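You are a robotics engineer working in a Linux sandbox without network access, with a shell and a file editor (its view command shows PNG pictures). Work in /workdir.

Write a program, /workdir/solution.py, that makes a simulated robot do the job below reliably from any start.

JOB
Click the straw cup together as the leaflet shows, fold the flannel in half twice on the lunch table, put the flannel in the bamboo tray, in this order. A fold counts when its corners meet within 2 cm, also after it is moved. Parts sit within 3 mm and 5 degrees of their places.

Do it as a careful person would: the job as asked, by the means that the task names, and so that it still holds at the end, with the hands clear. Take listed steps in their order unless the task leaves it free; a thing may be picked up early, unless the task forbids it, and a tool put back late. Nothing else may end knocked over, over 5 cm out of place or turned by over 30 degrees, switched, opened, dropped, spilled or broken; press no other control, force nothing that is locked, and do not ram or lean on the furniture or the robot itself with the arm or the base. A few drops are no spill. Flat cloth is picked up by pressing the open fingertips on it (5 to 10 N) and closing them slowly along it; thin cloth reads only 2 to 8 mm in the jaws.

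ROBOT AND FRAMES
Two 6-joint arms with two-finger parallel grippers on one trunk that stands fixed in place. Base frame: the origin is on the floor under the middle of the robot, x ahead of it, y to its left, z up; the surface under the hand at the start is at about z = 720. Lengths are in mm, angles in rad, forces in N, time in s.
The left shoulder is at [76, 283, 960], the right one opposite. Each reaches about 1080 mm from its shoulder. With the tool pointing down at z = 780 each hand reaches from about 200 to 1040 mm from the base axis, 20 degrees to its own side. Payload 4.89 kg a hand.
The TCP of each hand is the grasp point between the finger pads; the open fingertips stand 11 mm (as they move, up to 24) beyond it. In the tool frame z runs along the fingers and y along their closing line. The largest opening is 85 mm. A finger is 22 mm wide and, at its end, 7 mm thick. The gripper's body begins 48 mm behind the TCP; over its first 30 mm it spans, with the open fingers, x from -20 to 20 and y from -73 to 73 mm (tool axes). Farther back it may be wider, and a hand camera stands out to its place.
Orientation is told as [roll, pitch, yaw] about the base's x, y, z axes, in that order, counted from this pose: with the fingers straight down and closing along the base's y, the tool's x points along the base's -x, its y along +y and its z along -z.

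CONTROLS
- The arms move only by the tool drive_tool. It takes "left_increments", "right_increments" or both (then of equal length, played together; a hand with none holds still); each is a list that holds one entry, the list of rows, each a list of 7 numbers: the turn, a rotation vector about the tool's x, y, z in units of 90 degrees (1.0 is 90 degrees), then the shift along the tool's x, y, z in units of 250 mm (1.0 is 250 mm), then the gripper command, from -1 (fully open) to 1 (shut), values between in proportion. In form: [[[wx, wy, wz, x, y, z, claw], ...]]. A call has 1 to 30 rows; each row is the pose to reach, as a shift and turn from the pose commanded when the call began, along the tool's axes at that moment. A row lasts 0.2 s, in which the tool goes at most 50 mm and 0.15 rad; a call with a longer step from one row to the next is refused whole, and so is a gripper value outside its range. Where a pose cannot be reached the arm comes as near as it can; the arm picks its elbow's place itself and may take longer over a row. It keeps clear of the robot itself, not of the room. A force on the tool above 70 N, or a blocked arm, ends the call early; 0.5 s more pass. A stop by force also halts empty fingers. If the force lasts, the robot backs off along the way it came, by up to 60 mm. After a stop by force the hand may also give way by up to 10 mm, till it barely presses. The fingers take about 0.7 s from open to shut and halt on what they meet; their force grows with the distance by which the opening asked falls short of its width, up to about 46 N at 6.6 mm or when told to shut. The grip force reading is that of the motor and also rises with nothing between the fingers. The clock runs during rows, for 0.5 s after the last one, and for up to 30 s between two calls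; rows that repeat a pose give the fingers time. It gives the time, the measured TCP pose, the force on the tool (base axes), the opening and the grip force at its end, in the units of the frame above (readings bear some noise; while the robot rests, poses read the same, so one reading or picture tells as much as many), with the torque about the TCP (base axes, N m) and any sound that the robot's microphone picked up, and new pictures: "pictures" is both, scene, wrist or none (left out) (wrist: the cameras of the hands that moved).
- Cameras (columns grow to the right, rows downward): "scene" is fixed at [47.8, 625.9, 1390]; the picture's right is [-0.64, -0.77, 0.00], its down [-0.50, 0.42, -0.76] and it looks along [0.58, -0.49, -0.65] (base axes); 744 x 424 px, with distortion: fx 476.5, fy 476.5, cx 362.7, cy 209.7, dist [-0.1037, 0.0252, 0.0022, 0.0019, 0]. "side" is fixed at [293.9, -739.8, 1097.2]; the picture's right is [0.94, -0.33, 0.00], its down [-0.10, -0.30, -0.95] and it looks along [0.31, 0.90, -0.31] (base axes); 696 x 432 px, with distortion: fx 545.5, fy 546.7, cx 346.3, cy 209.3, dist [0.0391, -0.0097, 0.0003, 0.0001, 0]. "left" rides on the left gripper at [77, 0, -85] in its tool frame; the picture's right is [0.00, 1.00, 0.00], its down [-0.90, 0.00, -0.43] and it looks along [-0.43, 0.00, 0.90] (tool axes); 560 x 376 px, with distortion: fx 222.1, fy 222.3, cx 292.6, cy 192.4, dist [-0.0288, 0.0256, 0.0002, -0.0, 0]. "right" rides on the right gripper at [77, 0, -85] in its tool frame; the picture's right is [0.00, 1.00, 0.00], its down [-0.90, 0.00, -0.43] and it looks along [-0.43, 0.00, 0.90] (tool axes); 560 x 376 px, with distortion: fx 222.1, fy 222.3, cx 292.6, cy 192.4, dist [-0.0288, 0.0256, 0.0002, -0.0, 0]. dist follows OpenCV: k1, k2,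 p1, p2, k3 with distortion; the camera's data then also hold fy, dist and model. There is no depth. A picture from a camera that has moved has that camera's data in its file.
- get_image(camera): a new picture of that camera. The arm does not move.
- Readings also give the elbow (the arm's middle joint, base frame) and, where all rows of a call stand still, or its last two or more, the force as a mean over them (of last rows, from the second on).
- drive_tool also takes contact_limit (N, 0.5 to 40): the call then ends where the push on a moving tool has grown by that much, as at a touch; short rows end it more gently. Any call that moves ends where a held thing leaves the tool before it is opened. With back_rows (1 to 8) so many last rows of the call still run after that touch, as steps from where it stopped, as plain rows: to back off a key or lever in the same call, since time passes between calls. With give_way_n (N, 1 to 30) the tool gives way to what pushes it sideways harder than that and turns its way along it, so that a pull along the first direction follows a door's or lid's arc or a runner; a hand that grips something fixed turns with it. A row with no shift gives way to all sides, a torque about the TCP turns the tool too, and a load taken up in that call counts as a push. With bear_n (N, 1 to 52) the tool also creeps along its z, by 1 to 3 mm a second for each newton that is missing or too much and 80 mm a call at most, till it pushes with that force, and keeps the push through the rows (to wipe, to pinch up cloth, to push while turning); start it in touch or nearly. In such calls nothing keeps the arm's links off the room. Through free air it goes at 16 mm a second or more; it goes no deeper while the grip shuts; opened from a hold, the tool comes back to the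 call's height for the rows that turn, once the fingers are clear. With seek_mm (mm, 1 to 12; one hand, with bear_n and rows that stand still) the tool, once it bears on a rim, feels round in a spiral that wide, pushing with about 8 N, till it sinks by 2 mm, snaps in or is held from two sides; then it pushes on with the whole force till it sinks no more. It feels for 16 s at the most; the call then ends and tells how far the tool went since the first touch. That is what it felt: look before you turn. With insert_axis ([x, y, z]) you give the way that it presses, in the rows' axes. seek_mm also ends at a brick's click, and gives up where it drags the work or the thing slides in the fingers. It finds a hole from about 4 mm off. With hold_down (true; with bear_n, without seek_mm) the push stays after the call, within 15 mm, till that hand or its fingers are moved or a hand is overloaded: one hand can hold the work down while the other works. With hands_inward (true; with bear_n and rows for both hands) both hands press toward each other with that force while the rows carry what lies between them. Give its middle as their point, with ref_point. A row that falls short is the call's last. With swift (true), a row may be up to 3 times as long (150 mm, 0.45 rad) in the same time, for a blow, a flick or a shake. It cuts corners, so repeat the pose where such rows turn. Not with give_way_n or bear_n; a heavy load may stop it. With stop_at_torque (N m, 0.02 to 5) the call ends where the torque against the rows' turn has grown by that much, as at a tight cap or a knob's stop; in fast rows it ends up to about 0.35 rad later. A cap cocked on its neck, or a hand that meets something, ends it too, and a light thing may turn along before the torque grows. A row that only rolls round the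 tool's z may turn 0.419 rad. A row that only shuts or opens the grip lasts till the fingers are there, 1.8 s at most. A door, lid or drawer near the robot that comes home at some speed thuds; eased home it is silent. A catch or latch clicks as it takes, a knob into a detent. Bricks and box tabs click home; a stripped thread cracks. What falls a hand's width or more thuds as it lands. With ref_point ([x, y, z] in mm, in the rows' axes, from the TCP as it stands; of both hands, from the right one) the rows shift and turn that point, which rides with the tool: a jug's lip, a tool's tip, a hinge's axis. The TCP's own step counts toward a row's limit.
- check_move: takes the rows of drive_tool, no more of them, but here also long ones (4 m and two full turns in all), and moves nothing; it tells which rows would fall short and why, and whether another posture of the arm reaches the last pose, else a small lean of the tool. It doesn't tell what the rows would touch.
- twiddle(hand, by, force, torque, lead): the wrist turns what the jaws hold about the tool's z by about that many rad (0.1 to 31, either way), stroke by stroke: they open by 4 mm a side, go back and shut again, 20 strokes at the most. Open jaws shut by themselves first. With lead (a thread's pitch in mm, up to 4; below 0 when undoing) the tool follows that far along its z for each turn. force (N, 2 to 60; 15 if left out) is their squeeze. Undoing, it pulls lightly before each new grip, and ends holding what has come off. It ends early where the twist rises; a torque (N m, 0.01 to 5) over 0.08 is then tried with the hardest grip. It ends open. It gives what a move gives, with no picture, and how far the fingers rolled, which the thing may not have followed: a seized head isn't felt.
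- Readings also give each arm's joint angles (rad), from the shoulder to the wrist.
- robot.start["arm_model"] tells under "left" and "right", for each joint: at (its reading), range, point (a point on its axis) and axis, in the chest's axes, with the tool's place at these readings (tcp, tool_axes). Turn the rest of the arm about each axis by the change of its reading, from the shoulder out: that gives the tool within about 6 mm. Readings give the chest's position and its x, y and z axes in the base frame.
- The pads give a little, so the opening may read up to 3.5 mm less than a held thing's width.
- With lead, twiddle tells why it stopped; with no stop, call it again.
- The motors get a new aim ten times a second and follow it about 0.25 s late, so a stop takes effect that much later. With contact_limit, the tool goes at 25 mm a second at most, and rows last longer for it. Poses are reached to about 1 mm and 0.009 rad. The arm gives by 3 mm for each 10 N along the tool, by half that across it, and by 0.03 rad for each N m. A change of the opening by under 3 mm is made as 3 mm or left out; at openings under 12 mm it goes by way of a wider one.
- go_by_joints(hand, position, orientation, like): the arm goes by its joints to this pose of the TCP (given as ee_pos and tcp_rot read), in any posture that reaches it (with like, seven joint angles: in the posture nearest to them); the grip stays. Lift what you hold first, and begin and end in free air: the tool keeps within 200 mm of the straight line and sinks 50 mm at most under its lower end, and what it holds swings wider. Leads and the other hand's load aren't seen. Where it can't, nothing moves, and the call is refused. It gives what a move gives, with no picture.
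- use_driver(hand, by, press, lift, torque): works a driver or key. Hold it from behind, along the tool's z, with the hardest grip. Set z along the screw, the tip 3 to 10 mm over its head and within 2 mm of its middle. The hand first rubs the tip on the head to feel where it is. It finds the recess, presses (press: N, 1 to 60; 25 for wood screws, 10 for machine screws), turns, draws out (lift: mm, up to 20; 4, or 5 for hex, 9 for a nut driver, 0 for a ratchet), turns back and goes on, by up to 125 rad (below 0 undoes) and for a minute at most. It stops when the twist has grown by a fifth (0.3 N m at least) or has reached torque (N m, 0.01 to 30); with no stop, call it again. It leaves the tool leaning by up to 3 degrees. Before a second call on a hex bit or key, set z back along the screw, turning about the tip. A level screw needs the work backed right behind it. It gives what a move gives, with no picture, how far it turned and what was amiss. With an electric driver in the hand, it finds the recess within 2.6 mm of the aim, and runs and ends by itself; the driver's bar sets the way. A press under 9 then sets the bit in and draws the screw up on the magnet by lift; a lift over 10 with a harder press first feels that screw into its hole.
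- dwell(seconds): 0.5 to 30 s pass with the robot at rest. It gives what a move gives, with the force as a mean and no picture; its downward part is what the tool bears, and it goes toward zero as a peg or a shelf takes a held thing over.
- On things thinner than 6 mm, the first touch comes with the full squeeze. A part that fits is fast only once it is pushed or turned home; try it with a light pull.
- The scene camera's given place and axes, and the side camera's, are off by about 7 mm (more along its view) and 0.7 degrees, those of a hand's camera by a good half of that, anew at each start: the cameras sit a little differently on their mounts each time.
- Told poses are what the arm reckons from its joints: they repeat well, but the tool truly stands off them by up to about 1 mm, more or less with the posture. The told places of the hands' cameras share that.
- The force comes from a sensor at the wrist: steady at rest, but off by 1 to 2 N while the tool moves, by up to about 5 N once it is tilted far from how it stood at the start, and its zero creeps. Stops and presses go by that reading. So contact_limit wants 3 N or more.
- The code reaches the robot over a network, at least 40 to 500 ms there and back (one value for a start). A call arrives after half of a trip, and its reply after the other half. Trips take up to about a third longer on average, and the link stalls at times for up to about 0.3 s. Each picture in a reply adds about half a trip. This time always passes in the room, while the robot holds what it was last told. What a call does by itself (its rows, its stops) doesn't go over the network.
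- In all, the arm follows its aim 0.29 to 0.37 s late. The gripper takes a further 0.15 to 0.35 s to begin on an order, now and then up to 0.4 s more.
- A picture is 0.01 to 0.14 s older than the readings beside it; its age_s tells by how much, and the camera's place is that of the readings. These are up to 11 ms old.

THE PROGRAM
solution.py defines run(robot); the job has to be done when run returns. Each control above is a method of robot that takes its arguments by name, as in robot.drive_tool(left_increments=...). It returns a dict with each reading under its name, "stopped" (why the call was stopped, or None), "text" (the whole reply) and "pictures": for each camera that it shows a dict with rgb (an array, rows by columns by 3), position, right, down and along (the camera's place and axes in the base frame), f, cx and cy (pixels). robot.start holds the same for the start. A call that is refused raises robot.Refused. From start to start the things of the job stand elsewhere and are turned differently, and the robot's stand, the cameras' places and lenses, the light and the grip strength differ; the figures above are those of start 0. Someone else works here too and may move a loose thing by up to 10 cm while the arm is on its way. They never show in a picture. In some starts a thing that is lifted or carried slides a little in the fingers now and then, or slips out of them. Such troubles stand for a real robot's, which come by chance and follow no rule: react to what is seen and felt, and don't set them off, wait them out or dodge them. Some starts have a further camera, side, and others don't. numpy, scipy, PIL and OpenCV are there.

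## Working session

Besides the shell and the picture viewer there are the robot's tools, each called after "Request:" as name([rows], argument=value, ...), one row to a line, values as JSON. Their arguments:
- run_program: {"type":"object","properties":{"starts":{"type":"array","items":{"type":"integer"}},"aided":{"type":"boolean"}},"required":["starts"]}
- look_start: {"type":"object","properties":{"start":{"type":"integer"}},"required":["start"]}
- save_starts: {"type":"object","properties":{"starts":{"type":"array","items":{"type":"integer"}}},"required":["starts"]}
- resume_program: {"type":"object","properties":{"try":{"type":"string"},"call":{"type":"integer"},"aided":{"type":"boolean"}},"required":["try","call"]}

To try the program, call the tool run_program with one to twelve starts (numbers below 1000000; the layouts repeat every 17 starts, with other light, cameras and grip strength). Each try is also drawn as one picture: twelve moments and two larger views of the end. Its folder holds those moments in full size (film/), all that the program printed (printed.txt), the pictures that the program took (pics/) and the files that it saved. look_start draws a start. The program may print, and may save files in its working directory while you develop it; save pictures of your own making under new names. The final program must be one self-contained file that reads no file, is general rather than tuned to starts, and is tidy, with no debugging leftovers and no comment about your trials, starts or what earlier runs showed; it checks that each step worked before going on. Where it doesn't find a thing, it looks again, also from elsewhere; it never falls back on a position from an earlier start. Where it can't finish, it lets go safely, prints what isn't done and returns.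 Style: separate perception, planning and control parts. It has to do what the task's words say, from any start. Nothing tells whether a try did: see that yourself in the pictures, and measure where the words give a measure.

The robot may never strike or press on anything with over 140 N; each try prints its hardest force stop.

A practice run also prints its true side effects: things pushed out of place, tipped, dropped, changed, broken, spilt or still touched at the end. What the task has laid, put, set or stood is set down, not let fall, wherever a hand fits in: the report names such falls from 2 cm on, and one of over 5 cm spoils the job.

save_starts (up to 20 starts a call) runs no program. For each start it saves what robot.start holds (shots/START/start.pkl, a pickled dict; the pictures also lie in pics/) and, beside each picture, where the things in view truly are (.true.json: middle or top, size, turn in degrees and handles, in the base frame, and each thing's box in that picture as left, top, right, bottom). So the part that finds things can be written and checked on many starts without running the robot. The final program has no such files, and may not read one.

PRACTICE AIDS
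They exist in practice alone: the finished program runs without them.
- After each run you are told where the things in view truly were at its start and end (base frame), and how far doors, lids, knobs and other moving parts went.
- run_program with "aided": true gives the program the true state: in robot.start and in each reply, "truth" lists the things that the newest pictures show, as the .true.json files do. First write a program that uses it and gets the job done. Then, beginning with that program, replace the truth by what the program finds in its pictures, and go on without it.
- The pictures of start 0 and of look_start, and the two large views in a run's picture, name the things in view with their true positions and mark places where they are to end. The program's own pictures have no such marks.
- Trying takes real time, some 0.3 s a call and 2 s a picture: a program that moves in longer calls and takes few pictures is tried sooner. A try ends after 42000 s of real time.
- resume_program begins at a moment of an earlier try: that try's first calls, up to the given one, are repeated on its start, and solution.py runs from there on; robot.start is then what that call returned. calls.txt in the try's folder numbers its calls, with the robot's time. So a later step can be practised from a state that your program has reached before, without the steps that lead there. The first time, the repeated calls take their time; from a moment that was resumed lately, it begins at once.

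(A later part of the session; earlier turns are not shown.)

```bash
cd /workdir; wc -l src/*.py; cat src/a_head.py; cat src/f_clothplan.py
```

```text
  227 src/a_head.py
   98 src/b_view.py
  288 src/c_parts.py
  157 src/d_table.py
  226 src/e_plan.py
  175 src/f_clothplan.py
  218 src/g_control.py
  379 src/h_cup.py
  213 src/i_flannel.py
   23 src/j_run.py
 2004 total
"""Assemble the straw cup, fold the flannel twice and put it in the bamboo tray.

Lengths are in mm and angles in degrees. x and y are those of the robot's base;
z is the height above the table top.
"""
import re
from collections import namedtuple
from contextlib import suppress
from dataclasses import dataclass, replace
from functools import partial
from itertools import combinations, product

import cv2
import numpy as np
from scipy.ndimage import map_coordinates
from scipy.optimize import least_squares
from scipy.spatial.transform import Rotation

# ---------------------------------------------------------------------------
# What is known of the robot and the things
# ---------------------------------------------------------------------------

TABLE_HEIGHT = 720.0
WIDE_OPEN = 85.0
CAMERA_PLACE = np.array([77.0, 0.0, -85.0])     # in the tool frame
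SHOULDER_LEVEL, WRIST_LENGTH, WRIST_REACH = 240.0, 242.0, 897.0
GIVE = .3                                       # mm for each N along the tool
TRAVEL_LEVEL = 215.0

BOARD_SIDES, BOARD_THICKNESS = (165.0, 230.0), 8.0
HANDLE_MIDDLE, HANDLE_TOP = 55.0, 72.0
STAND_TOP = 45.0
CLICK_FORCE, SEATING_FORCE, SIDEWAYS_FORCE = 52.0, 22.0, 14.0

TRAY_SIDE, TRAY_RIM = 204.0, 18.0
CLOTH_SIDE = 292.0
FOUR_LAYERS = 9.5                               # the least that they read in the jaws
CORNER_FLAP, FIRST_FLAP, SECOND_FLAP, SCOOP_DEPTH = 52.0, 40.0, 53.0, 81.0  # cloth taken between the fingers
# Where a fold sets its corner down, toward the robot and to the left of the corner below. The right one of the
# first fold stays short, because the second fold takes that layer round the inner, shorter way.
FIRST_FOLD_AIM = {1: (-2.0, 0.0), -1: (5.0, 20.0)}
SECOND_FOLD_AIM = (-2.0, 2.0)
PINNING_LEAN, CARRYING_LEAN = -12.0, -10.0
FINGER_ROOM = 42.0                              # that a pinch needs between a corner and the tray
BOW = {1: 0.0, -1: 40.0}
LOW_ARCH = (37, 55, 65, 60, 42, 24, 15, 12)
ASTRAY = 23.0                                   # how far off the middle of the free strip the flat cloth may lie
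CARRYING_HEIGHT = 120.0                         # at which the hanging packet clears the tray's rim

X, Y, Z = np.eye(3)


@dataclass(frozen=True)
class Kind:
    """A round part of the cup."""
    name: str
    section: tuple      # closed outline (radius, height), outer wall first
    creases: tuple      # corners of the section that show as edges from above
    colours: tuple      # ranges: least and most hue, least and most saturation
    seat: float         # height of its foot in the finished cup
    entry: float        # height of its foot where it starts to engage
    grip_at: float      # height of the fingertips above its foot
    grip_width: float
    opening: float      # jaws before the grip
    hidden: float = 0   # height below which something else usually covers it
    clicks: bool = False
    contrast: tuple = None      # for a pale part: the mix of red, green and blue in which it stands out
    coloured: float = 0         # height below which its upright wall takes on the table's colour

    @property
    def height(self):
        return max(h for _, h in self.section)

    @property
    def radius(self):
        return max(r for r, _ in self.section)


HOLDER = Kind('holder', ((0, 0), (34, 0), (34, 46), (30.5, 46), (30.5, 8), (0, 8)), (2, 3),
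              ((150, 186, .2, 1),), seat=0, entry=0, grip_at=44, grip_width=6, opening=44, hidden=14)
LINER = Kind('liner', ((0, 0), (30, 0), (30, 90), (27.5, 90), (27.5, 3), (0, 3)), (2, 3),
             ((0, 360, 0, .27),), seat=8, entry=46, grip_at=66, grip_width=60, opening=82, hidden=56,
             contrast=(0, 0, 1), coloured=89)
BAND = Kind('band', ((30.5, 0), (33.5, 0), (33.5, 14), (30.5, 14)), (),
            ((250, 320, .16, 1),), seat=46, entry=98, grip_at=3, grip_width=67, opening=85)
LID = Kind('lid', ((4.5, 0), (33, 0), (33, 14), (11, 14), (11, 28), (4.5, 28)), (5,),
           ((45, 66, .45, 1), (41, 66, .6, 1), (38, 66, .78, 1)),
           seat=89, entry=98, grip_at=15.5, grip_width=22, opening=48, clicks=True)
STRAW = Kind('straw', ((0, 0), (4, 0), (4, 100), (8, 100), (8, 114), (4, 114), (4, 124), (0, 124)), (),
             ((186, 225, .2, 1),), seat=17, entry=117, grip_at=101, grip_width=16, opening=38, hidden=42,
             contrast=(-1, 0, 1), coloured=100)
MOUTHPIECE = Kind('mouthpiece', ((0, 0), (7.4, 0), (7.4, 16), (4.5, 30), (0, 30)), (),
                  ((322, 368, .2, 1),), seat=131, entry=141, grip_at=2.5, grip_width=15, opening=38, clicks=True)
COVER = Kind('cover', ((0, 0), (14.5, 0), (14.5, 65), (12, 68), (0, 68)), (),
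             ((68, 125, .25, 1),), seat=101, entry=117, grip_at=40, grip_width=29, opening=52, clicks=True)
PARTS = (LINER, BAND, LID, STRAW, MOUTHPIECE, COVER)    # in the leaflet's order


class Trouble(Exception):
    """A step cannot be finished."""


# ---------------------------------------------------------------------------
# Geometry
# ---------------------------------------------------------------------------

def unit(v):
    v = np.asarray(v, float)
    return v / np.maximum(np.linalg.norm(v, axis=-1, keepdims=True), 1e-9)


def distance(a, b):
    """Distance as seen from above."""
    return float(np.hypot(a[0] - b[0], a[1] - b[1]))


def at(point, z):
    return np.array([point[0], point[1], z], float)


def heading(v):
    return float(np.degrees(np.arctan2(v[1], v[0])))


def towards(angle):
    return np.array([np.cos(np.radians(angle)), np.sin(np.radians(angle)), 0.0])


def wrap(angle, period=360):
    return (angle + period / 2) % period - period / 2


def turn(axis, angle):
    return Rotation.from_rotvec(unit(axis) * np.radians(angle)).as_matrix()


def angle_between(a, b):
    return float(np.degrees(np.arccos(np.clip(unit(a) @ unit(b), -1, 1))))


def frame_on(axis):
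    """Axes (as columns) whose third is the given one."""
    first = unit(np.cross(Y if abs(axis[1]) < .9 else X, axis))
    return np.column_stack([first, np.cross(axis, first), axis])


def pointing_down(yaw):
    """Tool axes with the fingers down; the camera is on the side of -towards(yaw)."""
    return turn(Z, yaw) @ np.diag([-1.0, 1.0, -1.0])


def leaned(axes, side, angle):
    """The tool axes with the wrist leaned toward a side."""
    return turn(np.cross(Z, side), angle) @ axes


def finger_reach(gap):
    """How far the fingertips stand beyond the TCP at this opening."""
    return 24 - 57.15 * (1 - np.sqrt(1 - (gap / 114.3 - .103) ** 2))


def hand_boxes(gap):
    """Boxes (low corner, high corner) in the tool frame that cover camera, body, knuckles and fingers."""
    half, tip = gap / 2, finger_reach(gap)
    boxes = [((35, -28, -125), (105, 28, -72)),
             ((-40, -64, -170), (40, 64, -78)),
             ((-20, -half - 31, -78), (20, half + 31, -48))]
    for low, high, width, start, end in ((0, 9, 11, tip - 22, tip), (0, 15, 12, tip - 40, tip - 22),
                                         (0, 31, 20, -48, tip - 40)):
        boxes += [((-width, half + low, start), (width, half + high, end)),
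                  ((-width, -half - high, start), (width, -half - low, end))]
    return np.array(boxes, float)


def box_corners(boxes):
    return boxes[:, :1] + np.array(list(product((0, 1), repeat=3))) * (boxes[:, 1:] - boxes[:, :1])


@dataclass(frozen=True)
class Body:
    """A part at a place: the middle of its foot and the direction of its axis."""
    kind: Kind
    foot: np.ndarray
    axis: np.ndarray

    def point(self, height):
        return self.foot + self.axis * height

    @property
    def middle(self):
        return self.point(self.kind.height / 2)

    @property
    def tilt(self):
        return angle_between(self.axis, Z)

    @property
    def lying(self):
        return self.tilt > 40

    @property
    def lowest_seen(self):
        """Its height from which on nothing is likely to cover it."""
        return 0 if self.lying else self.kind.hidden

    def surface(self, spacing=5.0, lowest=0.0):
        """Points spread over its walls."""
        rings, section = [], np.array(self.kind.section, float)
        for a, b in zip(section, np.roll(section, -1, 0)):
            count = int(np.ceil(np.linalg.norm(b - a) / spacing))
            for r, h in a + np.outer((np.arange(count) + .5) / count, b - a):
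                if h >= lowest:
                    t = np.linspace(0, 2 * np.pi, max(6, int(2 * np.pi * r / spacing)), endpoint=False)
                    rings.append(np.column_stack([r * np.cos(t), r * np.sin(t), np.full(len(t), h)]))
        return self.foot + np.vstack(rings) @ frame_on(self.axis).T

    def coloured_surface(self, spacing, lowest):
        return self.surface(spacing, lowest if self.lying else max(lowest, self.kind.coloured))

    def carried(self, origin, axes):
        """The body, given in a frame, in the coordinates that the frame is given in."""
        return Body(self.kind, origin + axes @ self.foot, axes @ self.axis)

    def seen_from(self, origin, axes):
        return Body(self.kind, (self.foot - origin) @ axes, self.axis @ axes)


# ---------------------------------------------------------------------------
# Planning: the flannel
# ---------------------------------------------------------------------------

def fingertips_at(place, axes, gap, side=None):
    """The pose that puts the middle of the fingertips, or the pad of the finger on one side, at a place."""
    if side is not None:
        place = place - axes[:, 1] * np.sign(axes[:, 1] @ side) * gap / 2
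    return Way(place - axes[:, 2] * finger_reach(gap), axes)


@dataclass
class Pinch:
    """Open fingers for the cloth: the inner one pins it at a spot, the outer one turns its edge up."""
    spot: np.ndarray
    outward: np.ndarray
    yaw: float
    opening: float
    thickness: float    # by how much the inner finger is likely to stand higher
    lean: float = 30.0  # the most that the wrist leans

    def turned(self, angle):
        return replace(self, outward=turn(Z, angle) @ self.outward, yaw=self.yaw + angle)

    def leaning(self, place, lean, gap):
        """The hand with the inner fingertip at a place and the wrist leaned outward."""
        return fingertips_at(place, leaned(pointing_down(self.yaw), self.outward, lean), gap, -self.outward)

    def pose(self, inner, outer, gap):
        """The hand with its fingertips at these heights, as far as a moderate lean allows."""
        lean = np.degrees(np.arcsin(np.clip((inner - outer) / (gap + 7), -1, 1))).clip(-self.lean, self.lean)
        return self.leaning(at(self.spot, inner), lean, gap)

    def closing(self, inner, outer):
        """Rows that shut the fingers with their tips kept at these heights.

        They go slowly, so that the inner one stays on its spot however much they lag behind the arm.
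        """
        steps = int(self.opening / 3.2)
        asked = np.repeat(np.linspace(self.opening, 0, steps + 1), 2)
        actual = self.opening * (1 - (np.arange(len(asked)) - 1.5) / (2 * steps))
        return [self.pose(inner, outer, gap)._replace(opening=order)
                for order, gap in zip(asked, actual.clip(min(self.thickness, 11), self.opening))]

    def opening_up(self, place, lean, gap, opening):
        """Rows that open the fingers with the inner one kept at a place."""
        asked = list(np.linspace(gap + 4, opening, 5)) + [opening] * 2
        return [self.leaning(place + .05 * i * Z, lean, actual)._replace(opening=order)
                for i, (order, actual) in enumerate(zip(asked, [gap] + asked))]

    def letting_go(self, place):
        """The ways that leave the cloth at a place."""
        return (self.opening_up(place, CARRYING_LEAN, 12, 70)
                + [self.leaning(place + 50 * Z, CARRYING_LEAN, 70)])


def corner_pinch(tips, centre, side, base):
    """Along the diagonal of the right (side -1) or left (1) one of two corners.

    Of the two ways to hold the hand, it takes the one that leaves the corner untwisted when the cloth is laid.
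    """
    tip = tips[side > 0]
    inward = unit(tip.inward + unit(centre - tip.place))
    hem_is_far = np.cross(tips[1].place - tips[0].place, centre - tips[0].place)[2] > 0
    yaw = heading(inward) + 90 * side * (1 if hem_is_far else -1)
    if abs(wrap(yaw - heading(tip.place - base))) > 155:
        yaw += 180
    return Pinch(tip.place + CORNER_FLAP * inward, -inward, yaw, CORNER_FLAP + 22, thickness=5)


def laying_ways(scene, y, side):
    """One hand's way to lower the hanging cloth past the table's edge and draw it flat onto the top.

    side is 1 for the left hand and -1 for the right one.
    """
    course = ((-20, 330, 90, 0), (-20, 210, 90, 0), (75, 180, 80, 0), (195, 100, 65, 0),
              (280, 65, 50, 0), (340, 58, 45, 0), (328, 34, 45, 8))
    return [Way(np.array([scene.edge + ahead, y - side * slack, z]), pointing_down(-side * yaw))
            for ahead, z, yaw, slack in course]


def smoothing_ways(held, side):
    """From the end of the laying: the fingers open, and the inner one strokes the corner out flat."""
    outward = towards(45 * side)
    return ([Way(held.place + (8 + i) * outward, None, 24) for i in range(3)]
            + [Way(held.place + away * outward + up * Z) for away, up in ((20, -2.5), (55, -2.5), (60, 90))])


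class Fold:
    """One hand's part in a fold that brings a place on the cloth's edge to a goal.

    The fingers take a flap there, at a slant to the fold's direction. At the goal the rear finger pins the
    cloth while the front one lets the flap drop; then the rear one brushes over it.
    """

    def __init__(self, start, goal, flap, slant, thickness, wanted_yaw):
        outward, self.onward = towards(heading(start - goal) + slant), towards(heading(goal - start) - slant)
        self.pinch = Pinch(start - flap * outward, outward, nearest_yaw(outward, wanted_yaw), flap + 12, thickness, 7)
        self.end = at(goal - flap * self.onward, 3 + 1.5 * thickness)
        self.flap, self.spin = flap, -2 * slant

    def over(self):
        """The arch to just above the goal."""
        pinch, ways = self.pinch, []
        for t in np.linspace(0, 1, 9)[1:]:
            place = pinch.spot + (self.end - pinch.spot) * (1 - np.cos(np.pi * t)) / 2
            z = self.end[2] + 20 - 8 * t + 53 * np.sin(np.pi * t)
            if self.spin:
                z = self.end[2] + LOW_ARCH[int(round(t * 8)) - 1]
                place = place + np.sign(self.spin) * BOW[-int(np.sign(self.spin))] * (.15, .4, .7, .95, 1, .75, .3, 0)[int(round(t * 8)) - 1] * Y
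            lean = (1 - t) * pinch.lean - t * PINNING_LEAN
            ways.append(pinch.turned(self.spin * t).leaning(at(place, z), lean, pinch.thickness))
        return ways

    def out(self):
        """Pin, open slowly, brush and rise."""
        gap, wide = self.pinch.thickness, self.flap + 12
        hand, pin = replace(self.pinch.turned(self.spin), outward=self.onward), self.end - gap * self.onward
        asked = np.r_[0, 0, 0, np.arange(gap + 3.5, wide, 3.5), wide, wide]
        lift = np.r_[6, 2, np.zeros(len(asked) - 2)]
        rows = [hand.leaning(pin + z * Z, PINNING_LEAN, max(actual, gap))._replace(opening=order)
                for order, actual, z in zip(asked, np.r_[0, asked], lift)]
        return rows + [hand.leaning(pin + away * self.flap * self.onward + up * Z, PINNING_LEAN, wide)
                       for away, up in ((0, 11 + 1.2 * gap), (.9, 13 + 1.2 * gap), (.9, 90))]


def aimed(corners, place, aim):
    """A place shifted by an aim: toward the robot and to the left, along the cloth's sides."""
    leftward = unit(corners[0] - corners[1])
    return place + aim[0] * np.cross(Z, leftward) + aim[1] * leftward


def first_fold(corners, side):
    """For the left (side 1) or the right (-1) hand: the far hem goes onto the near one."""
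    near, far = (corners[0], corners[3]) if side > 0 else (corners[1], corners[2])
    return Fold(far, aimed(corners, near, FIRST_FOLD_AIM[side]), FIRST_FLAP, side * 45, 4, -70 * side)


def second_fold(corners):
    """The strip's right end goes onto its left end."""
    left, right = (aimed(corners, corner, (-50, 0)) for corner in corners[:2])
    return Fold(right, aimed(corners, left, SECOND_FOLD_AIM), SECOND_FLAP, 0, 8, 0)


def corner_scoop(patch, facing):
    """The scoop along the packet's diagonal at the corner where the flannel's four corners meet."""
    outward = towards(facing + wrap(patch.heading + 45 - facing, 90))
    reach = patch.border @ outward
    tip = patch.border[reach > reach.max() - 16].mean(0)
    spot = tip + (reach.max() - tip @ outward - SCOOP_DEPTH) * outward
    return Pinch(spot, outward, nearest_yaw(outward, 0), WIDE_OPEN, thickness=18)


def beyond_rim(points, tray):
    """How far the outermost of these points lies outside the tray."""
    return np.abs((points - tray.centre) @ turn(Z, tray.heading))[..., :2].max() - TRAY_SIDE / 2


def drag_to_tray(scoop, z, packet_centre, tray):
    """The way that draws the packet, corner first, into the tray; the way out; the corner's heading then."""
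    start, facing = at(scoop.spot, 0), heading(scoop.outward)
    course = heading(tray.centre - packet_centre)
    arrival = course + wrap(tray.heading + 45 - course, 90)
    end = at(tray.centre, 0) + turn(Z, arrival - facing) @ (start - packet_centre)
    lead = distance(start, end) / 2.5
    knots = np.array([start, start + lead * towards((course + facing) / 2), end - lead * towards(arrival), end])
    drag = []
    for t in np.linspace(0, 1, 13)[1:]:
        place = np.array([(1 - t) ** 3, 3 * (1 - t) ** 2 * t, 3 * (1 - t) * t ** 2, t ** 3]) @ knots
        lift = min(CARRYING_HEIGHT, 25 + 1.5 * distance(place, start), 9 + distance(place, end))
        turned = scoop.turned(wrap(arrival - facing) * min(1, 1.25 * t))
        drag.append(turned.leaning(at(place, z + lift), CARRYING_LEAN, 16))
    return drag, turned.letting_go(at(end, z + 9)), arrival
```

```bash
cd /workdir; cat src/i_flannel.py; cat src/j_run.py; cat tmp/var.py; cat tmp/build.py
```

```text
# ---------------------------------------------------------------------------
# The job: the flannel
# ---------------------------------------------------------------------------

class FlannelJob:
    """Both hands spread the flannel and fold it once; the left one folds it again and takes it to the tray."""

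    def __init__(self, rig, scene):
        self.rig, self.scene, self.left, self.right = rig, scene, rig.left, rig.right
        self.sides = {rig.left: 1, rig.right: -1}
        self.patch = None           # the flannel as last seen
        self.laid = False           # once it has been, its near hem is the one that hung free
        self.facing = 135.0         # heading from its middle to where its four corners meet once it is folded

    def spot(self, ahead, aside=0.0, z=0.0):
        """A place counted from the table's edge and the middle of the free strip."""
        return np.array([self.scene.edge + ahead, self.scene.cloth_line + aside, z])

    def park(self, arm):
        side = self.sides[arm]
        place = self.spot(200, 308, 250) if arm is self.left else self.spot(170, -452, 260)
        if side * (arm.aim.place[1] - place[1]) < -30 or arm.aim.place[2] < TRAVEL_LEVEL:
            arm.go(*arm.over_to(Way(place, pointing_down(0), WIDE_OPEN)))

    def look_down(self, arm, place, height):
        self.park(self.right if arm is self.left else self.left)
        return arm.look(*arm.over_to(camera_on(place, height, arm.base), 150))

    def observe(self, arm, near, level=3.0, height=420.0):
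        """Find the whole flannel, from above; level is how high its outline lies."""
        for shift in (0, 0, 0, 200 * Y, -400 * Y):
            patch = find_flannel(self.look_down(arm, near + shift, height), self.scene.edge, level)
            if patch and patch.whole:
                self.patch = patch
                return patch
            near, height = patch.centre if patch else near + shift, min(height + 35, 470)
        raise Trouble('the flannel is not to be seen as a whole')

    def feel_heights(self, arm, pinch):
        """Touch down with one fingertip after the other; gives the heights of the inner and the outer one."""
        def touch(inner, outer):
            start = replace(pinch, lean=30).pose(inner, outer, pinch.opening)
            arm.go(start._replace(opening=pinch.opening), step=10)
            if not arm.touch(start.place - 35 * Z, 3.5, step=3):
                raise Trouble('the fingers met nothing where the flannel should be')
            return np.array([inner, outer]) + arm.tcp[2] - start.place[2]

        inner, _ = touch(pinch.thickness + 14, 22)
        _, outer = touch(inner + 14, min(inner - pinch.thickness, 5) + 6)
        return inner, outer

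    def find_footing(self, arm, pinch, steps):
        """Feel the heights; where the outer finger lands on the board or on the cloth, step off it."""
        inner, outer = self.feel_heights(arm, pinch)
        for _ in range(steps):
            if outer > 2.5:
                arm.shift(15 * Z)
                if self.scene.inset(pinch.spot + (pinch.opening + 7) * pinch.outward)[0] > -15:
                    pinch.opening -= 6
                else:
                    pinch.spot = pinch.spot + 7 * pinch.outward
                inner, outer = self.feel_heights(arm, pinch)
        if outer > (2.5 if steps else BOARD_THICKNESS + 3):
            raise Trouble('the outer finger does not get down to the table')
        return inner, outer

    def pinch(self, pinches, force=10.0, steps=2):
        """Set the open fingers on the cloth and close them along it; gives the height of the cloth's top."""
        drive = self.rig.drive
        drive({arm: arm.over_to(p.pose(p.thickness + 30, 38, p.opening)._replace(opening=p.opening), 130)
               for arm, p in pinches.items()})
        heights = {arm: self.find_footing(arm, p, steps) for arm, p in pinches.items()}
        drive({arm: pinches[arm].closing(inner - GIVE * force - .7, outer - GIVE * force)
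               for arm, (inner, outer) in heights.items()}, hold=1, lenient=True)
        drive({arm: [Way(arm.aim.place + 15 * Z)] for arm in pinches}, step=10)
        self.check_hold(*pinches)
        return max(inner for inner, _ in heights.values())

    @staticmethod
    def check_hold(*arms):
        if min(arm.gap for arm in arms) < .6:
            raise Trouble('the flannel is not between the fingers')

    def slide(self, arm, start, goal, spin=0.0):
        """Push the cloth over the table under the open fingertips."""
        arm.go(*arm.over_to(Way(at(start, 75), pointing_down(70), WIDE_OPEN)))
        if not arm.touch(at(start, 8), 4):
            raise Trouble('the fingers met nothing where the flannel should be')
        z = arm.tcp[2] - 1.5
        arm.go(Way(at(start, z)), Way(at(goal, z), pointing_down(70 + spin)), Way(at(goal, z + 4)), step=20)
        arm.shift(50 * Z)

    def corners_to_lift(self):
        """Two neighbouring corners, the right one first, after bringing them within reach of both hands."""
        tray = self.find_tray() if self.laid else None
        self.observe(self.left, self.patch.centre if self.patch else self.spot(250, 128))
        goal = self.spot(180, -27)
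        for remaining in (3, 2, 1, 0):
            pairs = self.patch.corner_pairs(-X if self.laid else X)
            if not pairs:
                raise Trouble('the flannel shows no two corners')
            right, left = sorted(pairs[0], key=lambda tip: tip.place[1])
            askew = heading(left.place - right.place) - 90
            crowding = max(0, FINGER_ROOM - beyond_rim(left.place, tray)) if tray else 0
            if not remaining or abs(askew) < 50 and distance(self.patch.centre, goal) < 90 and not crowding:
                return right, left
            if abs(askew) < 50 and crowding:
                self.slide(self.left, self.patch.centre, self.patch.centre - (crowding + 12) * Y)
            else:
                self.slide(self.left, self.patch.centre, goal, np.clip(-askew, -45, 45))
            self.observe(self.left, goal + 25 * X, height=380)

    def lay_out(self):
        """Lift the flannel by two corners, let it hang out and draw it flat onto the table."""
        drive = self.rig.drive
        tips = self.corners_to_lift()
        self.park(self.left)
        for arm in (self.right, self.left):
            self.pinch({arm: corner_pinch(tips, self.patch.centre, self.sides[arm], arm.base)}, 9, steps=0)
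        drive({arm: [Way(at(arm.aim.place, 160), pointing_down(arm.yaw)),
                     Way(self.spot(155, side * 95, 350), pointing_down(-70 * side))]
               for arm, side in self.sides.items()}, step=35)
        drive({arm: [Way(self.spot(155, side * 165, 350))] for arm, side in self.sides.items()},
              step=3, contact_limit=3)
        self.check_hold(*self.sides)
        drive({arm: laying_ways(self.scene, arm.tcp[1] - 3 * side, side) for arm, side in self.sides.items()}, step=28)
        drive({arm: smoothing_ways(arm.aim, side) for arm, side in self.sides.items()}, step=20)
        self.laid = True

    def lies_neatly(self, folds):
        """Look whether the flannel lies as it should after so many folds."""
        ahead, aside, level, height = ((245, -12, 3, 420), (165, -12, 7, 330), (150, 90, 12, 300))[folds]
        return self.observe(self.right, self.spot(ahead, aside), level, height).is_neat(folds)

    def keep_to_the_strip(self):
        """Draw a flat flannel that has come to lie near the board or the tray back to the middle."""
        astray = self.scene.cloth_line - self.patch.centre[1]
        if abs(astray) > ASTRAY:
            start = self.patch.centre + np.sign(astray) * .4 * CLOTH_SIDE * Y
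            self.slide(self.right, start, start + astray * Y)
            if not self.lies_neatly(0):
                raise Trouble('the flannel does not lie flat')

    def turn_over(self, folds):
        """Carry out the hands' parts in a fold."""
        self.pinch({arm: fold.pinch for arm, fold in folds.items()}, 11)
        self.rig.drive({arm: fold.over() for arm, fold in folds.items()}, step=20)
        self.check_hold(*folds)
        self.rig.drive({arm: fold.out() for arm, fold in folds.items()}, step=20)

    def fold_once(self):
        """Carry the far hem over onto the near one."""
        self.keep_to_the_strip()
        self.turn_over({arm: first_fold(self.patch.corners(), side) for arm, side in self.sides.items()})

    def fold_again(self):
        """Carry the strip's right end over onto its left end."""
        self.park(self.right)
        self.turn_over({self.left: second_fold(self.patch.corners())})

    def fold(self):
        """Lay out, fold and fold again; a look after each step tells whether to go on, repeat it or begin anew."""
        steps, done = (self.lay_out, self.fold_once, self.fold_again), 0
        for _ in range(9):
            with suppress(Trouble):
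                persist(self.rig, steps[done], 1)
            done = next((count for count in (done + 1, done) if count and self.lies_neatly(count - 1)), 0)
            if done == len(steps):
                return
        raise Trouble('it does not come to lie neatly')

    def find_tray(self):
        near = self.spot(235, 338, TRAY_RIM)
        for shift, height in ((0, 400), (-60 * X, 440), (80 * Y + 60 * X, 440)):
            view = self.look_down(self.left, near + shift, height)
            tray = find_rectangle([view], (TRAY_SIDE,) * 2, near, 180)
            if tray:
                return tray
        raise Trouble('the tray is nowhere to be seen')

    def scoop_up(self):
        """Get all four layers of the packet's open corner between the fingers; gives the scoop and its level."""
        arm = self.left
        for remaining in (2, 1, 0):
            self.park(self.right)
            scoop = corner_scoop(self.patch, self.facing)
            level = self.pinch({arm: scoop}) - 1.5
            if arm.gap > FOUR_LAYERS or not remaining:
                return scoop, level
            arm.go(*scoop.letting_go(at(scoop.spot, level + 4)), step=20)
            self.observe(self.right, self.patch.centre, 12, 300)

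    def carry_to_tray(self):
        """Draw the packet by its open corner, so that the layers cannot shift there, into the tray."""
        arm = self.left
        tray = self.find_tray()
        scoop, level = self.scoop_up()
        drag, out, facing = drag_to_tray(scoop, level, self.patch.centre, tray)
        arm.go(scoop.leaning(at(scoop.spot, level + 25), CARRYING_LEAN, 16), step=10)
        arm.go(*drag, step=22)
        self.check_hold(arm)
        arm.go(*out, step=20)
        self.facing = facing
        tray_now = self.find_tray()
        if beyond_rim(self.observe(arm, tray.centre, 12, 300).border, tray_now) > 15:
            raise Trouble('the flannel does not come to lie in the tray')

    def put_in_tray(self):
        persist(self.rig, self.carry_to_tray, 3, lambda: self.observe(self.left, self.patch.centre, 12, 300))
        if not self.patch.is_neat(2):
            raise Trouble('the flannel has come apart on the way')


# ---------------------------------------------------------------------------
# The whole job
# ---------------------------------------------------------------------------

def run(robot):
    rig, scene = Rig(robot), Scene()
    lookout = Lookout(rig, scene)
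    cup, flannel = CupJob(rig, scene, lookout), FlannelJob(rig, scene)
    steps = (('find the things', lookout.survey, 2, True),
             ('clear the holder out of the way', cup.clear_the_strip, 1, True),
             ('click the cup together', cup.assemble, 1, False),
             ('fold the flannel twice', flannel.fold, 1, True),
             ('put the flannel in the tray', flannel.put_in_tray, 1, True))
    rig.left.go(*rig.left.over_to(Way(np.array([560.0, 330, 335]), pointing_down(0), WIDE_OPEN)), lenient=True)
    for index, (name, step, tries, needed_later) in enumerate(steps):
        try:
            persist(rig, step, tries)
        except Trouble as trouble:
            print(f'Not done: {name} ({trouble}).')
            if needed_later:
                for later in steps[index + 1:]:
                    print(f'Not done: {later[0]}.')
                return

_CAP = 345
_ORDER = [0, 1, 2, 3, 5, 6, 11, 12, 13, 14, 15, 16]
def _variant(k):
    i = _ORDER.index(k) if k in _ORDER else 0
    b = ((0, 40), (15, 55), (-10, 30), (35, 55))[i % 4]
    V = dict(BOW={1: b[0], -1: b[1]}, FIRST_FOLD_AIM={1: (0, 5), -1: (6, 16)})
    globals().update(V); log('VAR', k, b)
import glob,sys
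src=''.join(open(f).read() for f in sorted(glob.glob('/workdir/src/[a-y]_*.py')))
for extra in sys.argv[1:]: src+=open(f'/workdir/tmp/{extra}.py').read()
open('/workdir/solution.py','w').write(src); compile(src,'solution.py','exec'); print(len(src.split('\n')),'lines')
```

```bash
cd /workdir; cat tmp/dbg.py; cat tmp/fs2.py; cat tmp/quick.py; cat tmp/nocup.py; cat tmp/ed.py; ls runs | tail -15; ls runs/$(ls runs | tail -1)
```

```text
# ======== debugging tail ========
import time as _time, builtins as _b, traceback as _tb
np.set_printoptions(precision=1, suppress=True, linewidth=250)
_T = {}; _T0 = _time.time(); _RIG = []
_TN = dict(holder='holder', liner='liner', band='band', lid='lid', straw='blue', mouthpiece='mouth', cover='green')
def log(*a):
    with open('log.txt', 'a') as f: _b.print(*a, file=f)
def _truth(n):
    return next((t for k, t in _T.items() if n in k), None)
def _l(v, d=1): return np.round(np.asarray(v, float), d).tolist()
def _fmt(x):
    if isinstance(x, Kind): return x.name
    if isinstance(x, Body):
        t = _truth(_TN[x.kind.name]); s = f'{x.kind.name} mid {_l(x.middle)} ax {_l(x.axis, 3)}'
        if t and np.linalg.norm(x.foot) > 250:
            s += f" ERR {_l(x.point(36 if x.kind is HOLDER else x.kind.height / 2) - np.array(t['centre']) + 720 * Z)} tilt {x.tilt:.0f}/{t['tilt']}"
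        return s
    if isinstance(x, Way): return f'Way({_l(x.place)} yaw {attitude(x.axes, 0)[1]:.0f} lean {angle_between(-Z, x.axes[:, 2]):.0f})'
    if isinstance(x, Patch): return f'Patch(whole {x.whole} area {x.area / 292 ** 2:.3f} c {_l(x.centre[:2], 0)} hd {x.heading:.1f} sides {_l(x.sides(), 0)} rag {x.raggedness():.0f} corners {_l(x.corners()[:, :2], 0)})'
    if isinstance(x, Rectangle): return f'Rect({_l(x.centre)} {x.heading})'
    if isinstance(x, Tip): return f'Tip({_l(x.place[:2], 0)} {heading(x.inward):.0f} f{x.fault:.0f})'
    if isinstance(x, (tuple, list)): return '(' + ', '.join(_fmt(y) for y in x) + ')'
    if isinstance(x, np.ndarray): return str(_l(x))
    if isinstance(x, float): return f'{x:.2f}'
    if isinstance(x, Arm): return x.side
    if isinstance(x, (int, bool, str, type(None), np.bool_)): return str(x)
    return '.'
def _cloth(tag):
    t = _truth('flannel')
    if t:
        C = np.array(t['own_corners']); log(f'   CLOTH {tag}', _l(C - 720 * Z, 0), 'open', t['lies_open'], 'top', t['top_z'] - 720, 'c', t['centre'][:2], 'max', round(max(distance(a, b) for a in C for b in C)))
def _trace(owner, name, after=None):
    f = owner[name] if isinstance(owner, dict) else getattr(owner, name)
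    def g(*a, **k):
        if not isinstance(owner, dict): log(f'>> {name}', *(_fmt(x) for x in a[1:]))
        try: r = f(*a, **k)
        except Trouble as e:
            log(f'!! {name}: {e}'); raise
        if r is not None or isinstance(owner, dict): log(f'<< {name}', _fmt(a[0]) if isinstance(owner, dict) else '', _fmt(r))
        if after: after(a, r)
        return r
    if isinstance(owner, dict): owner[name] = g
    else: setattr(owner, name, g)
_play = Rig._play
def _play2(s, poses, lenient, **o):
    r = _play(s, poses, lenient, **o); R = s.readings
    for t in R.get('truth', []): _T[t['name']] = t
    extra = ' | '.join(l for l in R['text'].split('\n') if not any(k in l.split(':')[0] for k in ('time_s', 'ee_pos', 'tcp_rot', 'contact_force', 'mean force', 'ft_torque', 'finger_gap', 'grip_force', 'joint angles', 'elbow', 'joints allow', 'chest', 'stops so far', 'stopped')))
    for a, w in poses.items():
        log(f"   {R['time_s']} {a.side[0]} n{len(w)} {_l(w[-1].place)} > {_l(a.tcp)} y{a.yaw:.0f} l{angle_between(-Z, a.tool_axes[:, 2]):.0f} F{_l(a.force)} g{a.gap}/{R[a.side + '_grip_force']}", *o.values(), str(r or '')[:75], extra)
    return r
Rig._play = _play2
def _parts(a, r):
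    for n, k in _TN.items():
        t = _truth(k)
        if t: log('   TRUE', n, _l(np.array(t['centre']) - 720 * Z, 0), t['yaw'], t['tilt'], _l(np.array(t['foot_top_z']) - 720, 0))
def _one(a, r):
    k = a[1].kind if isinstance(a[1], Body) else a[1]; arm = a[0].arm
    if isinstance(r, Body): log('   HELD', _fmt(r.carried(arm.tcp, arm.tool_axes)))
    else: log('   SEEN', _fmt(a[0].scene.bodies[k]))
def _surveyed(a, r):
    s = a[0].scene; t = _truth('lunch'); log('   EDGE', s.edge, t and s.edge - t['top'][0], 'board', _fmt(s.board), _truth('board') and _truth('board')['centre'], 'mount', _l(a[0].arm.camera.mount * [1, 1, 1, 57, 57, 57], 2), 'table', a[0].rig.table_height)
    for b in s.bodies.values(): log('   SEEN', _fmt(b))
_ag = agreement
def _ag2(b, views, lowest=None):
    import sys
    r = _ag(b, views, lowest)
    if sys._getframe(1).f_code.co_name in ('sight_cup', 'is_still_there'): log(f'   AGREE {r:.2f}', _fmt(b))
    return r
agreement = _ag2
for _n in ('search', 'search_seated', 'find_flannel', 'find_rectangle'): _trace(globals(), _n)
_trace(Lookout, 'survey', _surveyed); _trace(Lookout, 'take_stock', _surveyed); _trace(CupJob, 'bring_over_cup', _one); _trace(CupJob, 'assemble', _parts); _trace(Lookout, 'sight_cup', _one); _trace(CupJob, 'aim_straw', _one)
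for _n in ('look_closely', 'search_widely'): _trace(Lookout, _n)
for _n in ('reach_for', 'move_holder', 'pick_up', 'lower_into_cup', 'press_from_above', 'add', 'take_back', 'lay_aside'): _trace(CupJob, _n)
for _n in ('let_go', 'feel_for_hole', 'tap_for_hole', 'press'): _trace(Arm, _n)
_trace(FlannelJob, 'observe', lambda a, r: _cloth('seen'))
for _n in ('corners_to_lift', 'lay_out', 'keep_to_the_strip', 'lies_neatly', 'slide', 'carry_to_tray', 'fold_once', 'fold_again', 'put_in_tray', 'feel_heights', 'pinch'): _trace(FlannelJob, _n)
_trace(FlannelJob, 'find_tray', lambda a, r: log('   TRUE tray', _truth('bamboo') and (_truth('bamboo')['centre'], _truth('bamboo')['yaw'] % 90)))
_run = run
def run(robot):
    for t in robot.start.get('truth', []): _T[t['name']] = t
    try: _MAIN(robot)
    except Exception: log(_tb.format_exc()); raise
    finally: log('REAL', round(_time.time() - _T0))
_MAIN = _run
import sys,glob,re,numpy as np
for d in sorted(glob.glob(f'/workdir/runs/{sys.argv[1]}_start*')):
    L=open(d+'/log.txt').read().split('\n'); out=[]; stage=None; prev=''; var=''
    for l in L:
        if l.startswith('VAR'): var=re.sub(r"[{}' ]|FIRST_FOLD_|CORNER_","",l[4:])
        m=re.match(r'>> (spread|lay_out|fold_once|fold_again|put_in_tray)',l)
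        if l.startswith('>> slide') and stage=='fold_once': out.append('SLIDE')
        if m: stage=m[1].replace('lay_out','spread'); out.append('\n   '+stage[:6]+':'); first=True
        if not stage: continue
        if l.startswith('<< feel'): out.append('f'+'/'.join(f'{float(x):.0f}' for x in re.findall(r'-?\d+\.\d+',l)))
        if l.startswith('<< pinch'): out.append('g'+re.search(r' g([\d.]+)/',prev)[1])
        if l.startswith('!! ') and not l.startswith('!! pinch'): out.append('!!'+l.split(':')[-1][-22:])
        if re.match(r'   [\d.]+ [lr] n',l): prev=l
        if l.startswith('<< observe'): obs=l
        if l.startswith('   CLOTH seen'):
            C=np.array(eval(re.search(r'\[\[.*?\]\]',l)[0])); top=re.search(r'top ([\d.]+)',l)[1]; op=re.search(r'open ([\d.]+)',l)[1]
            sides=re.search(r'sides (\[.*?\]) rag (\d+)',obs); s=str([int(x) for x in eval(sides[1])]).replace(' ','')+'r'+sides[2]
            if stage=='spread':
                c0=C.mean(0); idx=[int(np.argmax((C-c0)@d)) for d in ([1,1,0],[1,-1,0],[-1,-1,0],[-1,1,0])]
                if int(sys.argv[1])<23: idx=idx[::-1]
            else: C=C[idx]
            if stage=='spread' or float(op)>.8: out.append(f'({op} y{C[:,1].mean():.0f} t{top[:-2]}'+(f' {s}' if float(op)>.8 else '')+')')
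            elif stage=='fold_once': out.append(f'g{C[3,0]-C[0,0]:.0f},{C[2,0]-C[1,0]:.0f} s{C[0,1]-C[3,1]:.0f},{C[1,1]-C[2,1]:.0f} t{top[:-2]} {s}')
            elif stage=='put_in_tray' and first and int(sys.argv[1])<24: first=False
            else:
                c=np.array(eval(re.search(r' c (\[.*?\])',l)[1])); n=C[:,:2].mean(0)-c; a=np.arctan2(n[1],n[0])-np.radians(135)
                D=(C[[0,1,2],:2]-C[3,:2])@np.array([[np.cos(a),-np.sin(a)],[np.sin(a),np.cos(a)]])*[-1,1]
                out.append(f"MAX {l.split('max ')[1]} {str(D.round().astype(int).tolist()).replace(' ','')} z{str(C[[3,0,1,2],2].astype(int).tolist()).replace(' ','')} t{top[:-2]} {s}")
    print(d.split('/')[-1],var,' '.join(out))

def _quick(s):
    sc = s.scene; t = _truth('lunch'); sc.edge = t['top'][0] - 403
    b = _truth('parts board'); c = at(b['centre'], 8); a = b['yaw'] + 90
    sc.board = Rectangle(c, a, np.array([c + i * 82.5 * towards(a) + j * 115 * towards(a + 90) for i, j in ((1, 1), (-1, 1), (-1, -1), (1, -1))]))
    for k in (HOLDER,) + PARTS:
        t = _truth(_TN[k.name])
        if t: sc.bodies[k] = Body(k, at(t['centre'], t['foot_top_z'][0] - 720), Z)
    sc.handles = _truth('holder')['yaw']
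    next(s.overviews())
Lookout.survey = _quick
_obs = FlannelJob.observe
def _obs2(s, arm, *a, **k):
    p = _obs(s, arm, *a, **k)
    if arm is s.right and not arm.camera.mount.any() and p.area > .93 * 292 ** 2:
        e = at(p.corners().mean(0) - np.mean(_truth('flannel')['own_corners'], 0) - [-1.5, .5, 0], 0)
        arm.camera.mount[:3] = -e @ np.column_stack([s.rig.pictures['right'][n] for n in ('right', 'down', 'along')])
        p = s.patch = Patch(p.border - e, True); log('<< observe ', _fmt(p)); _cloth('seen')
    return p
FlannelJob.observe = _obs2
_neat = FlannelJob.lies_neatly
def _neat2(s, folds):
    r = _neat(s, folds)
    if folds and not r: log('!! STOP'); raise _Cap()
    return r
FlannelJob.lies_neatly = _neat2


CupJob.assemble = lambda s: None
_HOLD = [[649,-45],[673,-20],[623,-55],[764,-62],[733,-114],[703,-32],[713,-18],[690,-163],[749,29],[707,-201],[752,-77],[714,-121],[682,9],[603,-72],[623,-136],[709,-54]]
def _layout():
    c = _truth('holder')['centre'][:2]; d = [distance(c, h) for h in _HOLD]
    return int(np.argmin(d)) if min(d) < 5 else 16
class _Cap(BaseException): pass
_play3 = Rig._play
def _play4(s, *a, **k):
    if s.readings['time_s'] > _CAP: log('!! CAP'); raise _Cap()
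    return _play3(s, *a, **k)
Rig._play = _play4
_CAP = 480
def _MAIN(robot):
    _variant(_layout())
    try: _run(robot)
    except _Cap: pass
def sub(f,a,b,n=1):
    f='/workdir/'+f; s=open(f).read(); assert s.count(a)>=1,(f,a); assert n is None or s.count(a)==n,(f,a,s.count(a)); open(f,'w').write(s.replace(a,b))
def cut(f,a,b,new):
    f='/workdir/'+f; s=open(f).read(); i=s.index(a); j=s.index(b,i+1) if b else len(s); open(f,'w').write(s[:i]+new+s[j:])
031_start200
031_start201
031_start202
032_start204
032_start205
032_start206
032_start207
032_start209
032_start210
032_start215
032_start216
032_start217
032_start218
032_start219
032_start220
calls.txt
film
film.png
log.txt
pics
printed.txt
solution.py
```

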